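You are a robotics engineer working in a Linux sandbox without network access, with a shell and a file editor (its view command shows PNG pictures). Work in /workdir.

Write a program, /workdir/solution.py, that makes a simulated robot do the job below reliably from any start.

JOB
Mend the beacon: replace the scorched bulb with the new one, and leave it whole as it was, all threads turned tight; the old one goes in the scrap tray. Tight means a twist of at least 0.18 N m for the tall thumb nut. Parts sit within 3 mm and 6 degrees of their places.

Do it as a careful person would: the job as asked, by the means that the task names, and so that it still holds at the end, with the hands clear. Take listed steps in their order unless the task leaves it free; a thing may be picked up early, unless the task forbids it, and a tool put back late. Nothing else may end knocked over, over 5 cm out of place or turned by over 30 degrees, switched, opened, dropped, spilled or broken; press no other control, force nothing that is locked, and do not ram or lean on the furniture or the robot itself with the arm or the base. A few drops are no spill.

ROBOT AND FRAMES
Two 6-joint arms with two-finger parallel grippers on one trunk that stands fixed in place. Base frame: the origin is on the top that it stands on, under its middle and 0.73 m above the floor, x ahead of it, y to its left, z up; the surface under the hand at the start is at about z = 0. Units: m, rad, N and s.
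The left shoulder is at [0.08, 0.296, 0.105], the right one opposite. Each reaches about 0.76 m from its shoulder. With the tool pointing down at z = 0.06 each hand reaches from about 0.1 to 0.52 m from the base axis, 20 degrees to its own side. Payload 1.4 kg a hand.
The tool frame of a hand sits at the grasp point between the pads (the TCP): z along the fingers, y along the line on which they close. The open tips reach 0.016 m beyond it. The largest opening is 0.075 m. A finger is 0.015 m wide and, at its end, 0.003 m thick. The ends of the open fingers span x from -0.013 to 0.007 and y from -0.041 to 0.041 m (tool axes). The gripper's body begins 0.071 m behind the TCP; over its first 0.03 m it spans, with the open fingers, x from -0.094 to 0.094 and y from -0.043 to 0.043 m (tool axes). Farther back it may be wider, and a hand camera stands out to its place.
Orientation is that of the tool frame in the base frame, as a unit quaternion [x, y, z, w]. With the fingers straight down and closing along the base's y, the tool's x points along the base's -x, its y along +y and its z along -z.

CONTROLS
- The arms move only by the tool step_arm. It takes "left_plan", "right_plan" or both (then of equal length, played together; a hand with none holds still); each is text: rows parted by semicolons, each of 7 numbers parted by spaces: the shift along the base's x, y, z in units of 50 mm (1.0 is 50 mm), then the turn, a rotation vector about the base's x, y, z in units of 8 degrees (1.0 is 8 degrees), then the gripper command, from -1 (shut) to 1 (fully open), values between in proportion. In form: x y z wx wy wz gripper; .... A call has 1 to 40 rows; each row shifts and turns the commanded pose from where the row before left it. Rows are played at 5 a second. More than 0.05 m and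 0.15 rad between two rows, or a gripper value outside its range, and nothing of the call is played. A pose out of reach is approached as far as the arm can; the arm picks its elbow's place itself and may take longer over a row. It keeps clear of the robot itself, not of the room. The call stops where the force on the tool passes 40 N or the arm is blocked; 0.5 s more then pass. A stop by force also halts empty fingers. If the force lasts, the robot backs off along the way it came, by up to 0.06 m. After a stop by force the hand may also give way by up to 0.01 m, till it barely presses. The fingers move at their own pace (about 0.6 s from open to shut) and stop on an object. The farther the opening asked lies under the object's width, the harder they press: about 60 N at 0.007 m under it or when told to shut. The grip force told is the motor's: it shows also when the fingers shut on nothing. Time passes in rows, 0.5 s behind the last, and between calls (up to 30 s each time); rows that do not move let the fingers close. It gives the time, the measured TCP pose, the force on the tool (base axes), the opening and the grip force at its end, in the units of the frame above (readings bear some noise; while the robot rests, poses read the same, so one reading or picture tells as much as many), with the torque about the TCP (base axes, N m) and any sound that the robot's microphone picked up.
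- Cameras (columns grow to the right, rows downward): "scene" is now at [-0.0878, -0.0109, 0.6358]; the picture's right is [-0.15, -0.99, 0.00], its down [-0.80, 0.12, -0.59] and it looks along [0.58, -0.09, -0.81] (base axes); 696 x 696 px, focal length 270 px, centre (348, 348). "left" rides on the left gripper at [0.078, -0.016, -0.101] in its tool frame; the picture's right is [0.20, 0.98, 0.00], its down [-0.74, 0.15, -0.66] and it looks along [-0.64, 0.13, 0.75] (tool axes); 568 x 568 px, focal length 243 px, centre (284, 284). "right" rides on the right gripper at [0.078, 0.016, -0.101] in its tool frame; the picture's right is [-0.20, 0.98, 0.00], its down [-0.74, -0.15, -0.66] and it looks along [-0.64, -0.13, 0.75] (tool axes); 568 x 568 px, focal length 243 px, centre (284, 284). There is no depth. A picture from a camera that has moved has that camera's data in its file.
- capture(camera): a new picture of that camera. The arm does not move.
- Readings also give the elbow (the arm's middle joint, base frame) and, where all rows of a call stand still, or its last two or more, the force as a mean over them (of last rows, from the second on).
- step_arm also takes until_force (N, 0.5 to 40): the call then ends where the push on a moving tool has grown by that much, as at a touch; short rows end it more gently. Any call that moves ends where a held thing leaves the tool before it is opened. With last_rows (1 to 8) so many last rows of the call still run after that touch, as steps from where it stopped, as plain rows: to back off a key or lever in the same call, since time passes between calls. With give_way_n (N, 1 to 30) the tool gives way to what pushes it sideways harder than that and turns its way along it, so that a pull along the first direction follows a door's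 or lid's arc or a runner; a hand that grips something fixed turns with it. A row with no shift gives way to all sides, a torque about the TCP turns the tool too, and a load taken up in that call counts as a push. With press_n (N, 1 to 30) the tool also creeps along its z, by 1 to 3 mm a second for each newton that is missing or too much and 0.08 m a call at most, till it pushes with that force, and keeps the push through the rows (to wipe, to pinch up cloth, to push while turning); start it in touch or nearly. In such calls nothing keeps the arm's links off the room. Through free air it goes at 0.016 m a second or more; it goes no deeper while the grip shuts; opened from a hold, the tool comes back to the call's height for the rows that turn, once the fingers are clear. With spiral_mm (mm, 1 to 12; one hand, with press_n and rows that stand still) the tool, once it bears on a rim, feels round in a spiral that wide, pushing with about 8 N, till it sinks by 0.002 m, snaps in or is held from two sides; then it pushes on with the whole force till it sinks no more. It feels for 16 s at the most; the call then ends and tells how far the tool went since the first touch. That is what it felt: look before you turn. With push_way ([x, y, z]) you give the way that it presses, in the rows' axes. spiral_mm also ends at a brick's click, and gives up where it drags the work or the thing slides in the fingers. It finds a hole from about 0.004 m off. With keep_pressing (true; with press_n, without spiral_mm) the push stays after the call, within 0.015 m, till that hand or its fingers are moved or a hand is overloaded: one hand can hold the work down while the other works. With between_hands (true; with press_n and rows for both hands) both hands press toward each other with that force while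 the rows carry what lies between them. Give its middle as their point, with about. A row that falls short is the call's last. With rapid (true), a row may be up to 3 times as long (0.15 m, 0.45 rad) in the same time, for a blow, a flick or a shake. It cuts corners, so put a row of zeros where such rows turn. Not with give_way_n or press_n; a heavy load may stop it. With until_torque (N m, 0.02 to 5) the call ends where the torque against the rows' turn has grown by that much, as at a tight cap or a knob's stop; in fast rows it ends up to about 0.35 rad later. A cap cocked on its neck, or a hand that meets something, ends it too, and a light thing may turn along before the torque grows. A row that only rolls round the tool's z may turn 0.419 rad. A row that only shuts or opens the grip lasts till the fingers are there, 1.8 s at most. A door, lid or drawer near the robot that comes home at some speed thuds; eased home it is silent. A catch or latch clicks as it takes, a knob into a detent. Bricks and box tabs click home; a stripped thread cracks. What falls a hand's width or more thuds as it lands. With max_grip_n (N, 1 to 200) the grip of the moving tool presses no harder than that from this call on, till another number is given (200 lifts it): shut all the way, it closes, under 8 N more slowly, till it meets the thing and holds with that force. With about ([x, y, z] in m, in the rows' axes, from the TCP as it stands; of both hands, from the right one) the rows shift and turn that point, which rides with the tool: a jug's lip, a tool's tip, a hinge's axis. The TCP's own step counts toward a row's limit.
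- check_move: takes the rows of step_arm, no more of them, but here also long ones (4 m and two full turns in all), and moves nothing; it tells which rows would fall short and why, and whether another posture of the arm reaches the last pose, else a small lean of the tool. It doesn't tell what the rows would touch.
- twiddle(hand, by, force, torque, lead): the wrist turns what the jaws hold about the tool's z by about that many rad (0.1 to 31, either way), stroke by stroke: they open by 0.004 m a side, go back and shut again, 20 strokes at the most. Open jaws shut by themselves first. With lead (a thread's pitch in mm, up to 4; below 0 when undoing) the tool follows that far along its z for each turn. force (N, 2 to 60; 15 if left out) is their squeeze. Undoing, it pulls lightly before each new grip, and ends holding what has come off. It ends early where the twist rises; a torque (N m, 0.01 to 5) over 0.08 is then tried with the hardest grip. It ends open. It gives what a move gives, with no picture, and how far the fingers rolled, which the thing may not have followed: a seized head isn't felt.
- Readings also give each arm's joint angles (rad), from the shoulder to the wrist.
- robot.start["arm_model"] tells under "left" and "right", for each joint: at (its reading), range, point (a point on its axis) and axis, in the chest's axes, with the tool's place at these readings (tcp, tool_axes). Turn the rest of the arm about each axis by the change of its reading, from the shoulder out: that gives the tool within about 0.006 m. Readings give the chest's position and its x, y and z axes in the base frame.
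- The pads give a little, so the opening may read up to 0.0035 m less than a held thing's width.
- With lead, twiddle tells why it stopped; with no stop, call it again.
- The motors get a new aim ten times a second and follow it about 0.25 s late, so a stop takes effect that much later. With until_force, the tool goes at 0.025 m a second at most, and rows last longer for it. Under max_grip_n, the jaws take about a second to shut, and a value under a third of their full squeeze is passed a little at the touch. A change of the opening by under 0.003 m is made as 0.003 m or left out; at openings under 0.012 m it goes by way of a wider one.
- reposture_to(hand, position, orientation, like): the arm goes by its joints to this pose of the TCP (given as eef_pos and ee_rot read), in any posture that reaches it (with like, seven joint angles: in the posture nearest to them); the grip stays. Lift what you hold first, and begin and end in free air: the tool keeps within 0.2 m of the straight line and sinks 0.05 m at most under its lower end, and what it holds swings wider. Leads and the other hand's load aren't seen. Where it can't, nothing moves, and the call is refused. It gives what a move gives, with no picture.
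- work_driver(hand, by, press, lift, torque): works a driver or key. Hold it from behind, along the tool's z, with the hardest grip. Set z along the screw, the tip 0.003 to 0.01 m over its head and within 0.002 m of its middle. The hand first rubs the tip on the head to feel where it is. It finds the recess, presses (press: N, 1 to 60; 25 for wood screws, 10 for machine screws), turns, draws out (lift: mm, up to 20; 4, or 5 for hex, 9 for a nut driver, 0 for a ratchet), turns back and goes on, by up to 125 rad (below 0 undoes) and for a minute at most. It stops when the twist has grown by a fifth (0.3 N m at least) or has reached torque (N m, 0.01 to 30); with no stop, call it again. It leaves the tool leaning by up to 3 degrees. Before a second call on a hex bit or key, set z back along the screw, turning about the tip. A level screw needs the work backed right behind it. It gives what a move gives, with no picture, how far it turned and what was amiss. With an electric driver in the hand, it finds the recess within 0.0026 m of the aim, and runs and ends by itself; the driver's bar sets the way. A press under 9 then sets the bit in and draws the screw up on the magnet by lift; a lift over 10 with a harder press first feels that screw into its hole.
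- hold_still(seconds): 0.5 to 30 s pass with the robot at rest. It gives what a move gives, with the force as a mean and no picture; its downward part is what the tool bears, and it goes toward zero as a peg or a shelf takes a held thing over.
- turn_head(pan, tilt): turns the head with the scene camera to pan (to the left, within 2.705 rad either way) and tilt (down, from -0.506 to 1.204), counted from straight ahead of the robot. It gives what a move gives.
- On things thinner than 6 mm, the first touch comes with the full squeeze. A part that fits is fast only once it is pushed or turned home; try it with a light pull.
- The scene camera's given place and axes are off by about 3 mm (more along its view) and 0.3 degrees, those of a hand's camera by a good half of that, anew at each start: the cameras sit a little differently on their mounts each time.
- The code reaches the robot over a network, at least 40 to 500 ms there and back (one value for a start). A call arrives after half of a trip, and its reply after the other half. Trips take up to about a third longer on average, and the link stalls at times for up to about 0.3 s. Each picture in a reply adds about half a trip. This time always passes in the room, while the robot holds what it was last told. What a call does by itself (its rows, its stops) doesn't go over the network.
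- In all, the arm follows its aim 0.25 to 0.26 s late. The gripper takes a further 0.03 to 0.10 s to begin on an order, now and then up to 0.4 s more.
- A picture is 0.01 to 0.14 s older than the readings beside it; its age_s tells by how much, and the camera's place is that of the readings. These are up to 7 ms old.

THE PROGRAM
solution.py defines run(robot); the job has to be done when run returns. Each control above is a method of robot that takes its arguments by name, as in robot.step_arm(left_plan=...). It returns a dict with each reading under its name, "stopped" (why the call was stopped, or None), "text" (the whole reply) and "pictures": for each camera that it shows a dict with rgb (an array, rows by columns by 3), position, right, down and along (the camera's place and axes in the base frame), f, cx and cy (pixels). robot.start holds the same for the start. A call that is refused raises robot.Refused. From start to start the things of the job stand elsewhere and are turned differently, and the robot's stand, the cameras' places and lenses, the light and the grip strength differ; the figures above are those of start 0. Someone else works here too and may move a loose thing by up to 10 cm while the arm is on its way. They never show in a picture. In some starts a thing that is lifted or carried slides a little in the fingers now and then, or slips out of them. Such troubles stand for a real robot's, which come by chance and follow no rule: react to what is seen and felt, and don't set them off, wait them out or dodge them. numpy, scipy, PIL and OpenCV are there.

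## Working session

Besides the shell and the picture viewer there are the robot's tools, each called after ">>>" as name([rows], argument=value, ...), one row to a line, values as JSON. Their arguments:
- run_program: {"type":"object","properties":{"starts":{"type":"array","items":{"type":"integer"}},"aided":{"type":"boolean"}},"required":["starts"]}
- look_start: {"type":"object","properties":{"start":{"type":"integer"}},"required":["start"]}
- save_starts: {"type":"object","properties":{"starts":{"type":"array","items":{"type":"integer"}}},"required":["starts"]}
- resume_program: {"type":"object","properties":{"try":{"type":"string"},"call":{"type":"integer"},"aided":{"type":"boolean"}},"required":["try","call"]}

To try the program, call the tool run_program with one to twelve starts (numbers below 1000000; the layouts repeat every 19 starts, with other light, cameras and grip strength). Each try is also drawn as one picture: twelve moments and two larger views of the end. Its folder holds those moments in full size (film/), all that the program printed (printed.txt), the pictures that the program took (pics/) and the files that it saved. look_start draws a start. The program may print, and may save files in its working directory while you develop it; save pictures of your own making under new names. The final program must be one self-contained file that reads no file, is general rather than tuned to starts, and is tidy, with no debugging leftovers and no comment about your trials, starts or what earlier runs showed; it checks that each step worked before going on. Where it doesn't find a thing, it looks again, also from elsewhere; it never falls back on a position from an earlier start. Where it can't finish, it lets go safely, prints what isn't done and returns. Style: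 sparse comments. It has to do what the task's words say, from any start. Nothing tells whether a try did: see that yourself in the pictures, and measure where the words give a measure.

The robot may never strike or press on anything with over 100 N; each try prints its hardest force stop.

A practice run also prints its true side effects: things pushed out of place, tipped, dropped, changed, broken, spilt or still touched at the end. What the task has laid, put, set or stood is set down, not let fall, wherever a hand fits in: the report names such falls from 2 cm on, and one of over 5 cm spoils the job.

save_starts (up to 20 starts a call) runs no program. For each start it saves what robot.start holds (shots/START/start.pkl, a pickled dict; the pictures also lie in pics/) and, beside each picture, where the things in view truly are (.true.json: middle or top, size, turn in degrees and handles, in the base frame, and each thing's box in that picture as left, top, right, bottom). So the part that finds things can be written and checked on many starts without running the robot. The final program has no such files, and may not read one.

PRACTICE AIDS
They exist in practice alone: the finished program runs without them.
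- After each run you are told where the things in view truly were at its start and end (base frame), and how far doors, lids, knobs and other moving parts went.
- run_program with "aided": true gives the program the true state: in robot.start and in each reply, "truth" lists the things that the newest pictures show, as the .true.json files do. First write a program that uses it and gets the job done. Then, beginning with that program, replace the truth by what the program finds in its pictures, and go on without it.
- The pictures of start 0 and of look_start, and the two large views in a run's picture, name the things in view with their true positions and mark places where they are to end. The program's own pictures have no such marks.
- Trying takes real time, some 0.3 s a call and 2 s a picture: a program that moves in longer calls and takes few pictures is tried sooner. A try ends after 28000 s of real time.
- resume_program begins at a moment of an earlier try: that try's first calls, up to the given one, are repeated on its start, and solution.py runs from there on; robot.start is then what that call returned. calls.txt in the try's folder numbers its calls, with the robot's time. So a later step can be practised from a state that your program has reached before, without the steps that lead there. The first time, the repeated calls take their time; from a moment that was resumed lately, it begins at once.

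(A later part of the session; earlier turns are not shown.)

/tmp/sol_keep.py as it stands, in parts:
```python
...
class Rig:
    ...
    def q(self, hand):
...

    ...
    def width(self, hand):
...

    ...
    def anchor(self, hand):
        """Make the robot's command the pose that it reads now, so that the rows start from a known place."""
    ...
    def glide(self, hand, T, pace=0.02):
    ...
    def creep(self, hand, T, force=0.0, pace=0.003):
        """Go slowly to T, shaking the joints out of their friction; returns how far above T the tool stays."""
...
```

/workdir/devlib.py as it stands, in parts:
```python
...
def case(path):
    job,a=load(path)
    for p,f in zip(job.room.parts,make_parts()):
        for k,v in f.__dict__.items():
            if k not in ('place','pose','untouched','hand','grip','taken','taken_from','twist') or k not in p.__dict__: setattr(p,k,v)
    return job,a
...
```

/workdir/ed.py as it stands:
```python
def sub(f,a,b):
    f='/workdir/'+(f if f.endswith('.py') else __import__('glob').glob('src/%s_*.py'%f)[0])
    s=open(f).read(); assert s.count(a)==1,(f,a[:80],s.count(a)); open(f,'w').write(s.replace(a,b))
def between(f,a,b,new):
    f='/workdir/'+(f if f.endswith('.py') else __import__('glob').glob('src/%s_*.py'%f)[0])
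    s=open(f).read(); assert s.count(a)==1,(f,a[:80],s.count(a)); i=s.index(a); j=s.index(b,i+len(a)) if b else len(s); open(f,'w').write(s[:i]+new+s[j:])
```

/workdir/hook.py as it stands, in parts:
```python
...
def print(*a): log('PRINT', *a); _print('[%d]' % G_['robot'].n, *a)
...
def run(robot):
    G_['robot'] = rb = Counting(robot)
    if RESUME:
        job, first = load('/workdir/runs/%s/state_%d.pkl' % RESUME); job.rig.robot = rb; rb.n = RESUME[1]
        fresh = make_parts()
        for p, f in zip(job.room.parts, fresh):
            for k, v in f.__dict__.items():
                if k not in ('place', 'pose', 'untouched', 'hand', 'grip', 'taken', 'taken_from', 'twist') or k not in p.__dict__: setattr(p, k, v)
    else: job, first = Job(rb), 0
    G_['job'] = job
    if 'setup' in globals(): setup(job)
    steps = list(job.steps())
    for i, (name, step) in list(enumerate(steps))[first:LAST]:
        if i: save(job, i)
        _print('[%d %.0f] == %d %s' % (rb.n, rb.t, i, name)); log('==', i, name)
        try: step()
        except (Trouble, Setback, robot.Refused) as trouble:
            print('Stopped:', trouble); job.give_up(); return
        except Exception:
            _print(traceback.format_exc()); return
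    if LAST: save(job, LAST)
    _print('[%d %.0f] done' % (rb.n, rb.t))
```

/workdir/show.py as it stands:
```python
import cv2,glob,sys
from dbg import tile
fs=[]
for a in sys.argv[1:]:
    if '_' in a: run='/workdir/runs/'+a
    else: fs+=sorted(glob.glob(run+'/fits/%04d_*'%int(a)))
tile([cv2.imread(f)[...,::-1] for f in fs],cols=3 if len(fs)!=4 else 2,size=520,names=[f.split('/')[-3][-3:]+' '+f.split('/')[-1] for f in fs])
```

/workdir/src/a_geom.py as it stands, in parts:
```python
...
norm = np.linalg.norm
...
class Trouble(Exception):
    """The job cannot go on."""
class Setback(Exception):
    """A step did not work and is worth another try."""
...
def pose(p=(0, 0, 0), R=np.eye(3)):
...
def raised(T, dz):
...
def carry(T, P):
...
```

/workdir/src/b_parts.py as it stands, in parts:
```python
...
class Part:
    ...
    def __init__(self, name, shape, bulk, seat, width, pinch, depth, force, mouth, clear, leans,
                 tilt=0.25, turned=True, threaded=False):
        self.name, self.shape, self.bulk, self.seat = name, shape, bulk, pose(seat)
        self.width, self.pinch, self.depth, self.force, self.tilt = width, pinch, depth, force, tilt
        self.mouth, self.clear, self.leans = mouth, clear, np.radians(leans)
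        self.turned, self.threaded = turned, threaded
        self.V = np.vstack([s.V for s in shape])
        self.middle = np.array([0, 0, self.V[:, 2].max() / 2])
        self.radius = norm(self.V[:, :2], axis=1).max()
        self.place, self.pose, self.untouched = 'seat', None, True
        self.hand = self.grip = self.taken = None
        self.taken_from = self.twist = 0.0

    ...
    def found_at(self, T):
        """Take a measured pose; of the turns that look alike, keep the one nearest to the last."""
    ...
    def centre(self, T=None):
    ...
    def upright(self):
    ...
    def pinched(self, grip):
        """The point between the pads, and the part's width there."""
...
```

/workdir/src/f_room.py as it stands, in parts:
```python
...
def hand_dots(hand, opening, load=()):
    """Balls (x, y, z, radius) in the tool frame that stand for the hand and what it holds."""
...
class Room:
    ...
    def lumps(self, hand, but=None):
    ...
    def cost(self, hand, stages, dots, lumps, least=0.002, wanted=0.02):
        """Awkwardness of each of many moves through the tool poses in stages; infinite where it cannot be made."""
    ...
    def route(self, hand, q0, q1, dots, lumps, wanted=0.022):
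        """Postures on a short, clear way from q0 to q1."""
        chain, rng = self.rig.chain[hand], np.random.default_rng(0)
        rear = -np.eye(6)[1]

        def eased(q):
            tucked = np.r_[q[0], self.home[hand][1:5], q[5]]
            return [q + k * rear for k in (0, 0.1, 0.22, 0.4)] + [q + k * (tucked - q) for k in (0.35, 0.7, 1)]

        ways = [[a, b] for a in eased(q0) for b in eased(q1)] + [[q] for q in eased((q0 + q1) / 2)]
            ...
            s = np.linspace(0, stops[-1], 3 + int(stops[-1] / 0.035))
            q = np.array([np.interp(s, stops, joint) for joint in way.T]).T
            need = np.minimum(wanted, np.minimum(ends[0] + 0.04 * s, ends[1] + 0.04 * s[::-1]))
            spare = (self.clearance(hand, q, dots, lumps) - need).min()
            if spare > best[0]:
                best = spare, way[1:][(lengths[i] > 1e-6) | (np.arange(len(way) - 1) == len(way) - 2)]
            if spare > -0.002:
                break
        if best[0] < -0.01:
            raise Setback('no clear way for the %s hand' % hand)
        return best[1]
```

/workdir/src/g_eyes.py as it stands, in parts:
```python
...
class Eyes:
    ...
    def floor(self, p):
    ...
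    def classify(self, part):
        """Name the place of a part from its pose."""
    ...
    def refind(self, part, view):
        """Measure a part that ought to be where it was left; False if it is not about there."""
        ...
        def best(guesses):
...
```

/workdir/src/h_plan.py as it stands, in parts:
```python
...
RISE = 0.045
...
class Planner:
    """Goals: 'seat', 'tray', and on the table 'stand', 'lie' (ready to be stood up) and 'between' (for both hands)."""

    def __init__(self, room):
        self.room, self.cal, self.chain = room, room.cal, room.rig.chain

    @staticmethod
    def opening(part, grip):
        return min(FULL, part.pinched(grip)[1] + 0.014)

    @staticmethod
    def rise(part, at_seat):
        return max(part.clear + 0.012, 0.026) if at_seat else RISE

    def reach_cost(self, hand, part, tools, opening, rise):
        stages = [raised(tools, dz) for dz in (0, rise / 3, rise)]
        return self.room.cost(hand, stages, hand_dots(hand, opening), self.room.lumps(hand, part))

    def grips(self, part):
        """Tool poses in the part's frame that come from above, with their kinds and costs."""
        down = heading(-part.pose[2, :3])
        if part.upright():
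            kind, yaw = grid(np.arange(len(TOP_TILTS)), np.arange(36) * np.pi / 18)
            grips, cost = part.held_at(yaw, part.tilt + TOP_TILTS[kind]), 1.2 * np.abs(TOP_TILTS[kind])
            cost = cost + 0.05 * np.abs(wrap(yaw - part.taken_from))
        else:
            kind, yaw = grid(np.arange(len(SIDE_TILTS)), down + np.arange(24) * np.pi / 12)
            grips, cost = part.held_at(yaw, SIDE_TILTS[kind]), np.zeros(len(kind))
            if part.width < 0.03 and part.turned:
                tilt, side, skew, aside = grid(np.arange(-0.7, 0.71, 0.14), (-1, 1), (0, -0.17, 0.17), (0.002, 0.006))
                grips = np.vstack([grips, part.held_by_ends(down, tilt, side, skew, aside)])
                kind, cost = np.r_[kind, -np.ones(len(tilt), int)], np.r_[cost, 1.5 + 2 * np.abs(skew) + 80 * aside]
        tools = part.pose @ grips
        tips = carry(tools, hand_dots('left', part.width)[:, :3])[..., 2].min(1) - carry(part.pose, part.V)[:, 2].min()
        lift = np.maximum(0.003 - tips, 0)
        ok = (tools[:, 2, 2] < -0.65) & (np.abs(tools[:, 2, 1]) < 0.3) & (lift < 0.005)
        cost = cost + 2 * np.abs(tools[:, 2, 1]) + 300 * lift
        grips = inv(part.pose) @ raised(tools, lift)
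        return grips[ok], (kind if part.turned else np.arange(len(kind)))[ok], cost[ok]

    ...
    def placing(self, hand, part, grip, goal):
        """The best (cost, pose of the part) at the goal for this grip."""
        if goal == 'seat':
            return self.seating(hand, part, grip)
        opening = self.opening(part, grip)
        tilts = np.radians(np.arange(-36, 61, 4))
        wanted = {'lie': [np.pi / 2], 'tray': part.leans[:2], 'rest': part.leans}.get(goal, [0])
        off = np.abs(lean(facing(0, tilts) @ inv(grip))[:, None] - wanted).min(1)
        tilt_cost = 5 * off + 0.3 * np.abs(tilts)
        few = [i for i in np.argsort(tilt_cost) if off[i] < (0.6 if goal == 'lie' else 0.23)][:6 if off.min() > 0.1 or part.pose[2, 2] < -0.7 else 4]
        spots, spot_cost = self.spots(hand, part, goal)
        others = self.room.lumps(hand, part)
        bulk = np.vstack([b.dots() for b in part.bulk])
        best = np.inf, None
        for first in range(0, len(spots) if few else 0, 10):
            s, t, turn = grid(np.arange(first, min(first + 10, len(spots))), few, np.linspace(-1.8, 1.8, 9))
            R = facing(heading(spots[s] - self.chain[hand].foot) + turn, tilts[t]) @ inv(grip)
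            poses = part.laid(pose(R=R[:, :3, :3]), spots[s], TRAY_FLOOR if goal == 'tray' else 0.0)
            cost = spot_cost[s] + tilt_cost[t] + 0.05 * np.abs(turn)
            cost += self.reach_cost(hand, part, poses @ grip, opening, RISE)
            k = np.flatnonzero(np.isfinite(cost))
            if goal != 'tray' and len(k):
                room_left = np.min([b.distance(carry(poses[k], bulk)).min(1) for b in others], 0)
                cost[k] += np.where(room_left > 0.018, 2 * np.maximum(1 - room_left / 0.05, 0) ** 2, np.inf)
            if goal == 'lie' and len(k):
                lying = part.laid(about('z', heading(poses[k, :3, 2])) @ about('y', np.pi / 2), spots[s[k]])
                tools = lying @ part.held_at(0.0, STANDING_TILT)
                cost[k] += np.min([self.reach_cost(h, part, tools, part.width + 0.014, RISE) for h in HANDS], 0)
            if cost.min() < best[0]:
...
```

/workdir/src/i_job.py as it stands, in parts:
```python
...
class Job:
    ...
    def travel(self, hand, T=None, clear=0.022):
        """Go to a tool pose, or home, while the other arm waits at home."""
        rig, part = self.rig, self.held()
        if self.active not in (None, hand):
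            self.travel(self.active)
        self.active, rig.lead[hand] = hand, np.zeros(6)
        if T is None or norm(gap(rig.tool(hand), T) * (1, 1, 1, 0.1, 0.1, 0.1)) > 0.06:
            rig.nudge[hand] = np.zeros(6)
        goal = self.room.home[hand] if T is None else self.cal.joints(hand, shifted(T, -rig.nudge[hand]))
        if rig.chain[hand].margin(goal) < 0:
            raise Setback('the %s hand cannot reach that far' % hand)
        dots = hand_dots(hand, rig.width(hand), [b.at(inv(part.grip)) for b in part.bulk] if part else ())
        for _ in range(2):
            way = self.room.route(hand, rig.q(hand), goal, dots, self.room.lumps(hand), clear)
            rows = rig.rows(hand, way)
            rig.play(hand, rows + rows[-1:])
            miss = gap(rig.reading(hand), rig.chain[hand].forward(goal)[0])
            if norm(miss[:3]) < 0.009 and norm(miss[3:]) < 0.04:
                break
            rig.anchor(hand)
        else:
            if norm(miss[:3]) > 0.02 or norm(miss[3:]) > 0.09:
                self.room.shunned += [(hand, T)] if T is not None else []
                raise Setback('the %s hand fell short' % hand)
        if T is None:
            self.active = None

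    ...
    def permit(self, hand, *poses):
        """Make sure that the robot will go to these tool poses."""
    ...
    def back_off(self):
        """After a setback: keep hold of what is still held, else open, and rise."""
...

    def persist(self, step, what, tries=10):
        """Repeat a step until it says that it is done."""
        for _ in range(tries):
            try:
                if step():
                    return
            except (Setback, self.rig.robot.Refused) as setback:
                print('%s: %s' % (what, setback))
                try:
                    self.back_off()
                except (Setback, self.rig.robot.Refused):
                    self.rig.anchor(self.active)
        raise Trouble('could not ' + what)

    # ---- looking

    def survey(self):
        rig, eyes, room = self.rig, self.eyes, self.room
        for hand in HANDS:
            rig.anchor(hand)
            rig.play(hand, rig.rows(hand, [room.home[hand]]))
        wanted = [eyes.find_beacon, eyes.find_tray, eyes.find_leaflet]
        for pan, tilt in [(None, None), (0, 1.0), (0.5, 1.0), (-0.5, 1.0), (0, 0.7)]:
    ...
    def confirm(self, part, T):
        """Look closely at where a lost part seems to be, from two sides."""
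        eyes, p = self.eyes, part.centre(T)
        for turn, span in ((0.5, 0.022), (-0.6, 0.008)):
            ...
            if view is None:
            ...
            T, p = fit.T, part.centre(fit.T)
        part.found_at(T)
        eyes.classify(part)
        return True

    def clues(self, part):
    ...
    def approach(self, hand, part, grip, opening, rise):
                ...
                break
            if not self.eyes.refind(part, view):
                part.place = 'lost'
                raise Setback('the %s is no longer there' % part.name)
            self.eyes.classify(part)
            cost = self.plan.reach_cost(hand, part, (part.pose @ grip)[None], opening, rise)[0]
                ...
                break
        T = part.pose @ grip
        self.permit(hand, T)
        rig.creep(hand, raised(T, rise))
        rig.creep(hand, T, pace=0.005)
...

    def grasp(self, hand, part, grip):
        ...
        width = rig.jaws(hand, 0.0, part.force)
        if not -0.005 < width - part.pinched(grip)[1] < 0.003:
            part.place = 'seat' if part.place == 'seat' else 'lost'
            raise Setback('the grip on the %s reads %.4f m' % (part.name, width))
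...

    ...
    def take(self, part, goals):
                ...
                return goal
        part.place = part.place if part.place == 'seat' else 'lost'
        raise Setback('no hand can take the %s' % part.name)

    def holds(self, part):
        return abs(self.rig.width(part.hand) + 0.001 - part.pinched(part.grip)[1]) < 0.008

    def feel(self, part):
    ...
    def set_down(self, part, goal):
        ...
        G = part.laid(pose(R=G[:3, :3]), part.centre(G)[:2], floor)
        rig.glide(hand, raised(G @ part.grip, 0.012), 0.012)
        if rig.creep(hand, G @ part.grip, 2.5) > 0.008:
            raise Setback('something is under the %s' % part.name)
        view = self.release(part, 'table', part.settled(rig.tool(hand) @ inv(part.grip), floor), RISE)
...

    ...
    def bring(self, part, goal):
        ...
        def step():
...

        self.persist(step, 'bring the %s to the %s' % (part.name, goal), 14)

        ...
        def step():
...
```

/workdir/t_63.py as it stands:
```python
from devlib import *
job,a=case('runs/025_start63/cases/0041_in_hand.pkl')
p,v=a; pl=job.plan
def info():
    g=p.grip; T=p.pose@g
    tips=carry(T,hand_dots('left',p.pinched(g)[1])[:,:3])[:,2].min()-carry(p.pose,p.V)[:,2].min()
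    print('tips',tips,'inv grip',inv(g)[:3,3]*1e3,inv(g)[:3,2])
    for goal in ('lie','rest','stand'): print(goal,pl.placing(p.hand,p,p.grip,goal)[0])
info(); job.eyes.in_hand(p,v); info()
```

```bash
cd /workdir; cat > e1.py <<'E'
from ed import *
sub('h','''    def reach_cost(self, hand, part, tools, opening, rise):
        stages = [raised(tools, dz) for dz in (0, rise / 3, rise)]
        return self.room.cost(hand, stages, hand_dots(hand, opening), self.room.lumps(hand, part))
''','''    @staticmethod
    def overhang(tools, floor=0.0):
        """How far these tool poses have to rise for the fingertips to clear the floor."""
        return np.maximum(floor + 0.003 - carry(tools, hand_dots('left', 0.04)[:, :3])[..., 2].min(-1), 0)

    def reach_cost(self, hand, part, tools, opening, rise, give=0.004):
        lift = np.minimum(self.overhang(tools), give)
        stages = [raised(tools, lift + dz) for dz in (0, rise / 3, rise)]
        return self.room.cost(hand, stages, hand_dots(hand, opening), self.room.lumps(hand, part)) + 300 * lift
''')
sub('h','''        tips = carry(tools, hand_dots('left', part.width)[:, :3])[..., 2].min(1) - carry(part.pose, part.V)[:, 2].min()
        lift = np.maximum(0.003 - tips, 0)
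''','''        lift = self.overhang(tools, carry(part.pose, part.V)[:, 2].min())
''')
sub('h','''        few = [i for i in np.argsort(tilt_cost) if off[i] < (0.6 if goal == 'lie' else 0.23)][:6 if off.min() > 0.1 or part.pose[2, 2] < -0.7 else 4]
''','''        few = [i for i in np.argsort(tilt_cost) if off[i] < {'lie': 0.6, 'rest': np.pi}.get(goal, 0.23)]
        few = few[:12 if goal == 'rest' else 6 if off.min() > 0.1 or part.pose[2, 2] < -0.7 else 4]
''')
sub('h','''            cost += self.reach_cost(hand, part, poses @ grip, opening, RISE)
            k = np.fl''','''            cost += self.reach_cost(hand, part, poses @ grip, opening, RISE, 0.016 if goal == 'rest' else 0.004)
            k = np.fl''')
sub('i','''        rig.glide(hand, raised(G @ part.grip, 0.012), 0.012)
        if rig.creep(hand, G @ part.grip, 2.5) > 0.008:
''','''        T = raised(G @ part.grip, self.plan.overhang(G @ part.grip, floor - 0.003))
        rig.glide(hand, raised(T, 0.012), 0.012)
        if rig.creep(hand, T, 2.5) > 0.008:
''')
between('i','    def persist(self','    # ---- looking','''    def persist(self, step, what, setbacks):
        """Repeat a step until it says that it is done, bearing with so many setbacks."""
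        for _ in range(3 * setbacks):
            try:
                if step():
                    return
            except (Setback, self.rig.robot.Refused) as setback:
                print('%s: %s' % (what, setback))
                try:
                    self.back_off()
                except (Setback, self.rig.robot.Refused):
                    self.rig.anchor(self.active)
                setbacks -= 1
                if not setbacks:
                    break
        raise Trouble('could not ' + what)

''')
sub('i','''        if not -0.005 < width - part.pinched(grip)[1] < 0.003:
            part.place''','''        widest = part.pinched(grip)[1] if part.upright() else max(part.pinched(grip)[1], 2 * part.radius)
        if not part.pinched(grip)[1] - 0.005 < width < widest + 0.003:
            self.room.shunned.append((hand, part.pose @ grip))
            part.place''')
sub('i','''        return abs(self.rig.width(part.hand) + 0.001 - part.pinched(part.grip)[1]) < 0.008
''','''        return self.rig.width(part.hand) > 0.35 * part.width
''')
sub('i','''        part.place = part.place if part.place == 'seat' else 'lost'
        raise Setback('no hand''','''        part.place = part.place if part.place == 'seat' else 'lost'
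        self.room.shunned.clear()
        raise Setback('no hand''')
sub('i','''            way = self.room.route(hand, rig.q(hand), goal, dots, self.room.lumps(hand), clear)
''','''            way = self.room.route(hand, rig.q(hand), goal, dots, self.room.lumps(hand), clear)
            if way is None:
                self.room.shunned += [(hand, T)] if T is not None else []
                raise Setback('no clear way for the %s hand' % hand)
''')
sub('f','''        if best[0] < -0.01:
            raise Setback('no clear way for the %s hand' % hand)
        return best[1]
''','''        return best[1] if best[0] > -0.01 else None
''')
sub('f','"""Postures on a short, clear way from q0 to q1."""','"""Postures on a short, clear way from q0 to q1, or None."""')
E
python e1.py; OMP_NUM_THREADS=1 python t_63.py; for s in 55 62 65 70 71; do echo == $s; grep 'PRINT\|confirm' runs/025_start$s/trace.txt | grep -v 'new bulb' | cut -c1-130 | sed 's/bring the [a-z ]* to the//' | head -32; done
```

```text
tips 0.0028957109042673373 inv grip [-1.71 20.3   9.19] [-0. -1. -0.]
lie 3.792876930647492
rest 1.8775967223108654
stand inf
tips 0.0008879751420064891 inv grip [-3.7  20.23  7.28] [-0.05 -1.   -0.01]
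lie 4.452071813056794
rest 2.5369326435253807
stand inf
== 55
[166 545] PRINT INJECT drop guard (0.334,-0.037,0.179 h-50 t15)
[168 548] PRINT  table: injected
[177 566] confirm guard True perch err [ 4.9 -1.3 -1.8] tilt 4/17
[225 680] PRINT INJECT drop diffuser (0.227,-0.023,0.139 h-1 t8)
[227 684] PRINT  table: injected
[234 695] confirm diffuser False lost err [-37.5 -32.3 106.3] tilt 4/90
[236 698] confirm diffuser False lost err [-46.5 -30.3 107.3] tilt 4/90
[239 706] confirm diffuser False lost err [-20.5 -34.3 107.3] tilt 4/90
[243 716] confirm diffuser False lost err [-25.5 -33.3 106.3] tilt 4/90
[247 726] confirm diffuser True table err [-1.9 -1.4 -0.4] tilt 90/90
[389 1061] PRINT  seat: the diffuser is no longer there
[399 1086] confirm diffuser True table err [-1.9 -2.5  0.8] tilt 90/90
[399 1086] PRINT  seat: no hand can take the diffuser
[409 1106] confirm diffuser True table err [-1.8 -2.3  1.1] tilt 90/90
[409 1106] PRINT  seat: no hand can take the diffuser
[419 1126] confirm diffuser True table err [-1.9 -2.3  1. ] tilt 90/90
[419 1126] PRINT  seat: no hand can take the diffuser
[429 1146] confirm diffuser True table err [-1.8 -2.6  1.1] tilt 90/90
[429 1146] PRINT  seat: no hand can take the diffuser
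[439 1165] confirm diffuser True table err [-1.7 -2.4  1.1] tilt 90/90
[439 1165] PRINT  seat: no hand can take the diffuser
[447 1179] confirm diffuser False lost err [-1.7 -2.4  1.1] tilt 90/90
[451 1188] confirm diffuser False lost err [-1.7 -2.4  1.1] tilt 90/90
[453 1192] confirm diffuser False lost err [-1.7 -2.4  1.1] tilt 90/90
[457 1201] confirm diffuser False lost err [-1.7 -2.4  1.1] tilt 90/90
[470 1235] confirm diffuser False lost err [-1.7 -2.4  1.1] tilt 90/90
[473 1243] confirm diffuser False lost err [-1.7 -2.4  1.1] tilt 90/90
[475 1247] confirm diffuser False lost err [-1.7 -2.4  1.1] tilt 90/90
[479 1254] confirm diffuser False lost err [-1.7 -2.4  1.1] tilt 90/90
[481 1259] confirm diffuser False lost err [-1.7 -2.4  1.1] tilt 90/90
[487 1273] confirm diffuser False lost err [-1.7 -2.4  1.1] tilt 90/90
[487 1273] PRINT  seat: the diffuser is not to be seen
== 62
[236 702] PRINT INJECT drop diffuser (0.340,0.013,0.088 h-90 t8)
[238 705] PRINT  table: injected
[305 849] PRINT INJECT drop diffuser (0.139,-0.000,0.077 h-75 t14)
[307 854] PRINT  seat: injected
[317 874] confirm diffuser True table err [-0.9 -2.  -0.4] tilt 90/90
[337 915] PRINT  seat: the diffuser is no longer there
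[347 939] confirm diffuser True table err [-2.6 -2.5 -0.8] tilt 90/90
[350 944] PRINT  seat: the diffuser is no longer there
[360 968] confirm diffuser True table err [-2.8 -2.5 -1. ] tilt 90/90
[363 973] PRINT  seat: the diffuser is no longer there
[373 997] confirm diffuser True table err [-3.  -2.7 -0.8] tilt 90/90
[376 1002] PRINT  seat: the diffuser is no longer there
[386 1026] confirm diffuser True table err [-3.  -2.7 -0.8] tilt 90/90
[389 1032] PRINT  seat: the diffuser is no longer there
[399 1055] confirm diffuser True table err [-2.5 -2.6 -0.7] tilt 90/90
[402 1060] PRINT  seat: the diffuser is no longer there
[412 1083] confirm diffuser True table err [-2.9 -2.6 -0.7] tilt 90/90
[415 1088] PRINT  seat: the diffuser is no longer there
[425 1112] confirm diffuser True table err [-2.6 -2.8 -1. ] tilt 90/90
[428 1117] PRINT  seat: the diffuser is no longer there
[438 1140] confirm diffuser True table err [-2.9 -2.6 -0.6] tilt 90/90
[441 1145] PRINT  seat: the diffuser is no longer there
[451 1168] confirm diffuser True table err [-2.5 -2.8 -0.9] tilt 90/90
[454 1173] PRINT  seat: the diffuser is no longer there
[464 1197] confirm diffuser True table err [-2.6 -2.6 -0.7] tilt 90/90
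[467 1202] PRINT  seat: the diffuser is no longer there
[477 1225] confirm diffuser True table err [-2.5 -2.8 -0.7] tilt 90/90
[480 1230] PRINT  seat: the diffuser is no longer there
[484 1239] PRINT Stopped: could not  seat
== 65
[308 958] PRINT INJECT drop diffuser (0.357,0.083,0.065 h-36 t14)
[310 963] PRINT  seat: injected
[320 984] confirm diffuser True table err [ 5.6 -1.2 -0. ] tilt 90/90
[324 995] PRINT  seat: the diffuser has moved
[350 1060] PRINT  seat: the diffuser is no longer there
[360 1086] confirm diffuser True table err [ 5.  -2.6  0.4] tilt 90/90
[364 1097] PRINT  seat: the diffuser is no longer there
[374 1123] confirm diffuser True table err [ 5.3 -2.8  0.2] tilt 90/90
[378 1134] PRINT  seat: the diffuser is no longer there
[388 1161] confirm diffuser True table err [ 5.2 -2.6  0.7] tilt 90/90
[392 1173] PRINT  seat: the diffuser is no longer there
[402 1199] confirm diffuser True table err [ 5.1 -2.6  0.6] tilt 89/90
[406 1210] PRINT  seat: the diffuser is no longer there
[416 1235] confirm diffuser True table err [ 5.3 -3.1 -0.3] tilt 90/90
[420 1246] PRINT  seat: the diffuser is no longer there
[430 1271] confirm diffuser True table err [ 5.1 -2.3  0.7] tilt 90/90
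[517 1492] PRINT Stopped: could not  seat
== 70
[228 651] PRINT INJECT drop diffuser (0.340,0.070,0.087 h-43 t15)
[230 656] PRINT  seat: injected
[240 674] confirm diffuser True table err [ 2.7 -0.4 -0.3] tilt 91/90
[267 746] PRINT INJECT drop diffuser (0.057,-0.079,0.110 h165 t14)
[269 750] PRINT  seat: injected
[277 765] confirm diffuser False lost err [441.5 141.2 808.4] tilt 53/90
[279 770] confirm diffuser False lost err [441.5 141.2 808.4] tilt 53/90
[283 782] confirm diffuser False lost err [441.5 141.2 808.4] tilt 53/90
[285 790] confirm diffuser False lost err [441.5 141.2 808.4] tilt 53/90
[287 793] confirm diffuser False lost err [441.5 141.2 808.4] tilt 53/90
[291 802] confirm diffuser False lost err [441.5 141.2 808.4] tilt 53/90
[297 818] confirm diffuser False lost err [441.5 141.2 808.4] tilt 53/90
[303 836] confirm diffuser True table err [587.9 167.4 757.6] tilt 90/90
[310 856] PRINT  seat: the diffuser is no longer there
[320 879] confirm diffuser True table 
[327 897] PRINT  seat: the grip on the diffuser reads 0.0000 m
[337 918] confirm diffuser False lost 
[345 939] confirm diffuser True table 
[352 959] PRINT  seat: the diffuser is no longer there
[362 983] confirm diffuser False lost 
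[368 998] confirm diffuser False lost 
[374 1013] confirm diffuser False lost 
[384 1046] PRINT  seat: the diffuser is not to be seen
[393 1067] confirm diffuser True table 
[404 1100] PRINT  seat: the grip on the diffuser reads 0.0000 m
[414 1121] confirm diffuser True table 
[421 1139] PRINT  seat: the grip on the diffuser reads 0.0000 m
[431 1159] confirm diffuser True table 
[438 1177] PRINT  seat: the grip on the diffuser reads 0.0008 m
[448 1197] confirm diffuser True table 
[451 1202] PRINT  seat: the diffuser has moved
[458 1216] PRINT  seat: the diffuser has moved
== 71
[142 467] PRINT INJECT drop guard (0.265,0.046,0.179 h-87 t17)
[144 469] PRINT  table: injected
[155 499] confirm guard False lost err [-100.3 -110.3  114.8] tilt 3/101
[161 538] confirm guard False lost err [-100.3 -110.3  114.8] tilt 3/101
[169 596] confirm guard False lost err [-100.3 -110.3  114.8] tilt 3/101
[175 649] confirm guard False lost err [-100.3 -110.3  114.8] tilt 3/101
[177 658] confirm guard False lost err [-100.3 -110.3  114.8] tilt 3/101
[181 697] confirm guard False lost err [-100.3 -110.3  114.8] tilt 3/101
[183 703] confirm guard False lost err [-100.3 -110.3  114.8] tilt 3/101
[189 749] PRINT  table: the guard is not to be seen
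[200 814] confirm guard False lost err [-100.3 -110.3  114.8] tilt 3/101
[202 819] confirm guard False lost err [-100.3 -110.3  114.8] tilt 3/101
[216 950] confirm guard False lost err [-100.3 -110.3  114.8] tilt 3/101
[220 984] confirm guard False lost err [-100.3 -110.3  114.8] tilt 3/101
[222 990] confirm guard False lost err [-100.3 -110.3  114.8] tilt 3/101
[228 1026] PRINT  table: the guard is not to be seen
[237 1076] confirm guard False lost err [-100.3 -110.3  114.8] tilt 3/101
[239 1085] confirm guard False lost err [-100.3 -110.3  114.8] tilt 3/101
[251 1203] confirm guard False lost err [-100.3 -110.3  114.8] tilt 3/101
[255 1239] confirm guard False lost err [-100.3 -110.3  114.8] tilt 3/101
[257 1243] confirm guard False lost err [-100.3 -110.3  114.8] tilt 3/101
[269 1271] confirm guard False lost err [-100.3 -110.3  114.8] tilt 3/101
[275 1313] confirm guard False lost err [-100.3 -110.3  114.8] tilt 3/101
[280 1343] confirm guard False lost err [-100.3 -110.3  114.8] tilt 3/101
[282 1351] confirm guard False lost err [-100.3 -110.3  114.8] tilt 3/101
[282 1351] PRINT  table: the guard is not to be seen
[294 1396] confirm guard False lost err [-100.3 -110.3  114.8] tilt 3/101
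[300 1440] confirm guard False lost err [-100.3 -110.3  114.8] tilt 3/101
[312 1537] confirm guard False lost err [-100.3 -110.3  114.8] tilt 3/101
[314 1540] confirm guard False lost err [-100.3 -110.3  114.8] tilt 3/101
[318 1580] confirm guard False lost err [-100.3 -110.3  114.8] tilt 3/101
[320 1584] confirm guard False lost err [-100.3 -110.3  114.8] tilt 3/101
```

```bash
cd /workdir; grep 'refind diff' runs/025_start62/trace.txt | tail -4 | cut -c1-170;grep 'refind diff' runs/025_start65/trace.txt | tail -12 | cut -c1-170; python show.py 025_start62 317 350 363 025_start65 324 364 025_start55 389
```

```text
[441 1145]    refind diffuser (26 0.25 -3) (34 0.33 -1)  off [ 0.3  0.  -0.5  0.   0.3 -0. ] False err [-2.9 -2.6 -0.6] tilt 90/90
[454 1173]    refind diffuser (27 0.26 -2) (38 0.37 1)  off [ 0.5 -0.3 -0.3  0.   0.6  0. ] False err [-2.5 -2.8 -0.9] tilt 90/90
[467 1202]    refind diffuser (22 0.22 -3) (35 0.34 -1)  off [ 0.5  0.2 -0.2 -0.   0.2 -0. ] False err [-2.6 -2.6 -0.7] tilt 90/90
[480 1230]    refind diffuser (27 0.26 -3) (41 0.40 1)  off [ 0.5 -0.  -0.1 -0.   0.6  0. ] False err [-2.5 -2.8 -0.7] tilt 90/90
[406 1210]    refind diffuser (33 0.31 4) (47 0.45 8)  off [ 0.3  0.1  0.1 -0.  -0.3 -0. ] False err [ 5.1 -2.6  0.6] tilt 89/90
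[420 1246]    refind diffuser (32 0.31 2) (44 0.42 5)  off [ 0.2 -0.1 -0.3  0.  -0.2 -0. ] False err [ 5.3 -3.1 -0.3] tilt 90/90
[434 1282]    refind diffuser (44 0.42 6) (44 0.42 6)  off [ 1.1 -0.   0.3  0.   0.1  0. ] True err [ 6.3 -2.2  0.6] tilt 90/90
[448 1315]    refind diffuser (62 0.39 9) (92 0.60 41) WIDE off [ 0.4 -1.2 -0.3 -1.  -0.8 -0. ] True err [ 5.2  0.1 -0.4] tilt 179/180
[451 1328]    refind diffuser (25 0.22 -11) (50 0.46 15) WIDE off [-0.9  0.  -0.3 -0.3 -0.1  0. ] True err [ 2.1  1.6 -0.1] tilt 178/180
[465 1362]    refind diffuser (32 0.29 -11) (56 0.59 31) WIDE off [-1.  -1.6  0.7 -1.7  3.3  0. ] True err [ 6.2 -0.1 -1.3] tilt 88/90
[468 1368]    refind diffuser (59 0.57 31) (63 0.61 15)  off [-0.2 -0.  -0.6  0.2 -0.  -0. ] True err [ 5.6 -0.2 -1.1] tilt 88/90
[482 1400]    refind diffuser (43 0.27 -6) (90 0.52 26) WIDE off [-0.6 -1.2 -1.1 -0.9  0.2  0. ] True err [ 4.  -0.7  0.4] tilt 179/180
[485 1412]    refind diffuser (48 0.42 12) (60 0.52 18)  off [ 0.1 -0.6 -0.1 -0.  -0.1  0. ] True err [ 3.7 -0.2  0.5] tilt 179/180
[499 1445]    refind diffuser (22 0.21 -12) (56 0.66 32) WIDE off [-1.1  0.3  0.   0.6  1.9 -0. ] True err [ 2.8 -0.8 -0.3] tilt 91/90
[503 1458]    refind diffuser (70 0.69 35) (55 0.54 18)  off [-0.4  0.5 -0.1  0.2 -0.1 -0. ] True err [ 2.9 -1.2  0. ] tilt 90/90
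[517 1492]    refind diffuser (63 0.42 3) (105 0.68 31) WIDE off [-0.2 -0.1 -0.4 -0.2  1.4 -0. ] True err [ 5.2  0.1 -1.1] tilt 1/0
```

View /workdir/v/m.png

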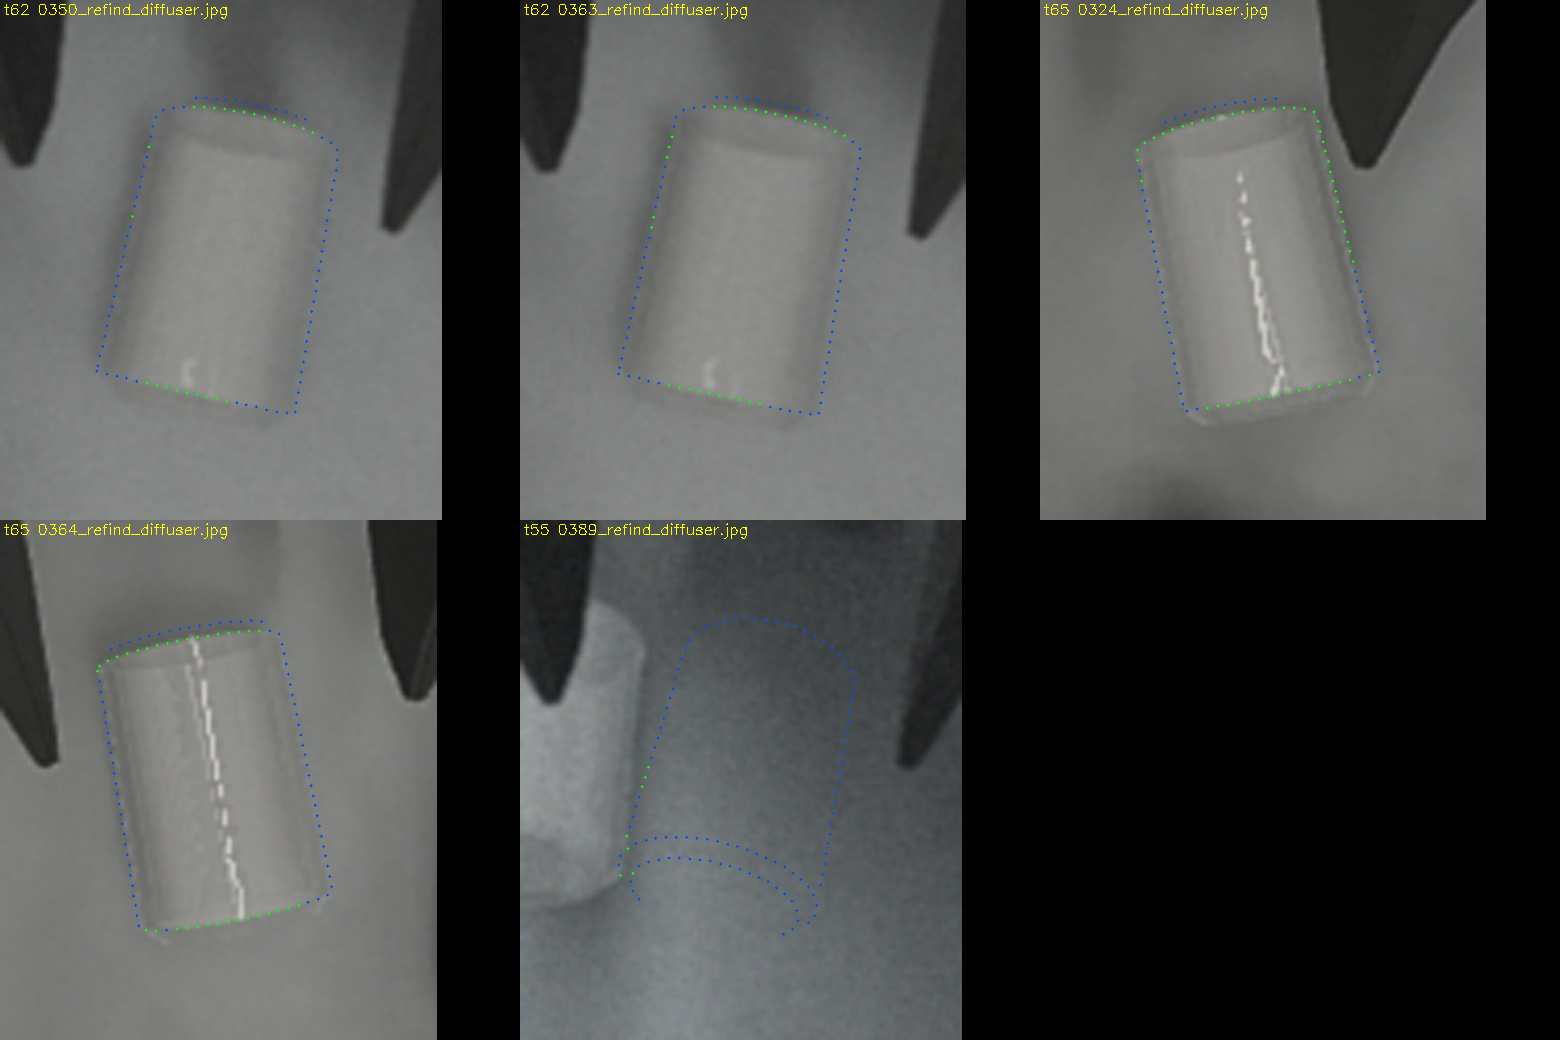

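```bash
cd /workdir; cat > e2.py <<'E'
from ed import *
sub('b',"self.place, self.pose, self.untouched = 'seat', None, True","self.place, self.pose, self.untouched, self.sure = 'seat', None, True, False")
sub('i','''        part.found_at(T)
        eyes.classify(part)
        return True
''','''        part.sure = part.pose is not None and norm(p - part.centre()) < 0.006
        part.found_at(T)
        eyes.classify(part)
        return True
''')
sub('i','''            if not self.eyes.refind(part, view):
                part.place = 'lost'
                raise Setback('the %s is no longer there' % part.name)
''','''            if not self.eyes.refind(part, view) and not part.sure:
                part.place = 'lost'
                raise Setback('the %s is no longer there' % part.name)
''')
sub('i','''        T = part.pose @ grip
        self.permit(hand, T)
''','''        T, part.sure = part.pose @ grip, False
        self.permit(hand, T)
''')
sub('i',"(part.name, goal), 14)","(part.name, goal), 16)")
E
python e2.py; sed -i "s/'untouched', 'hand'/'untouched', 'sure', 'hand'/" hook.py; sed -i "s/'untouched','hand'/'untouched','sure','hand'/" devlib.py; cat build.py; ls *.py | tr '\n' ' '
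```

```text
import glob,sys
s=''.join(open(f).read() for f in sorted(glob.glob('/workdir/src/[a-z]_*.py')))
if len(sys.argv)>1:
    o=dict(a.split('=') for a in sys.argv[2:])
    s+=open('/workdir/hook.py').read()+'\nRESUME=%r\nLAST=%r\n'%((o['try'],int(o['call'])) if 'try' in o else None,int(o['last']) if 'last' in o else None)
    if 'extra' in o: s+=open(o['extra']).read()
open('/workdir/solution.py','w').write(s);compile(s,'solution.py','exec')
ba0.py ba1.py build.py cal0.py dbg.py dev.py devlib.py e1.py e2.py ed.py exp.py fing.py fit0.py fr.py hook.py k0.py k1.py k2.py k3.py kin.py meas.py mont.py rect.py show.py solution.py t0.py t1.py t_63.py t_acc.py t_bulb.py t_cal.py t_gd.py t_null.py t_plan.py t_plan2.py t_scene.py t_seat.py t_sight.py t_tour.py t_tumble.py t_x.py tips.py wall.py x_drop.py x_views.py 
```

```bash
cd /workdir; python - <<'E'
from ed import *
sub('i','''        self.persist(step, 'bring the''','''        part.sure = False
        self.persist(step, 'bring the''')
E
python build.py dev
```

```text
(no output)
```

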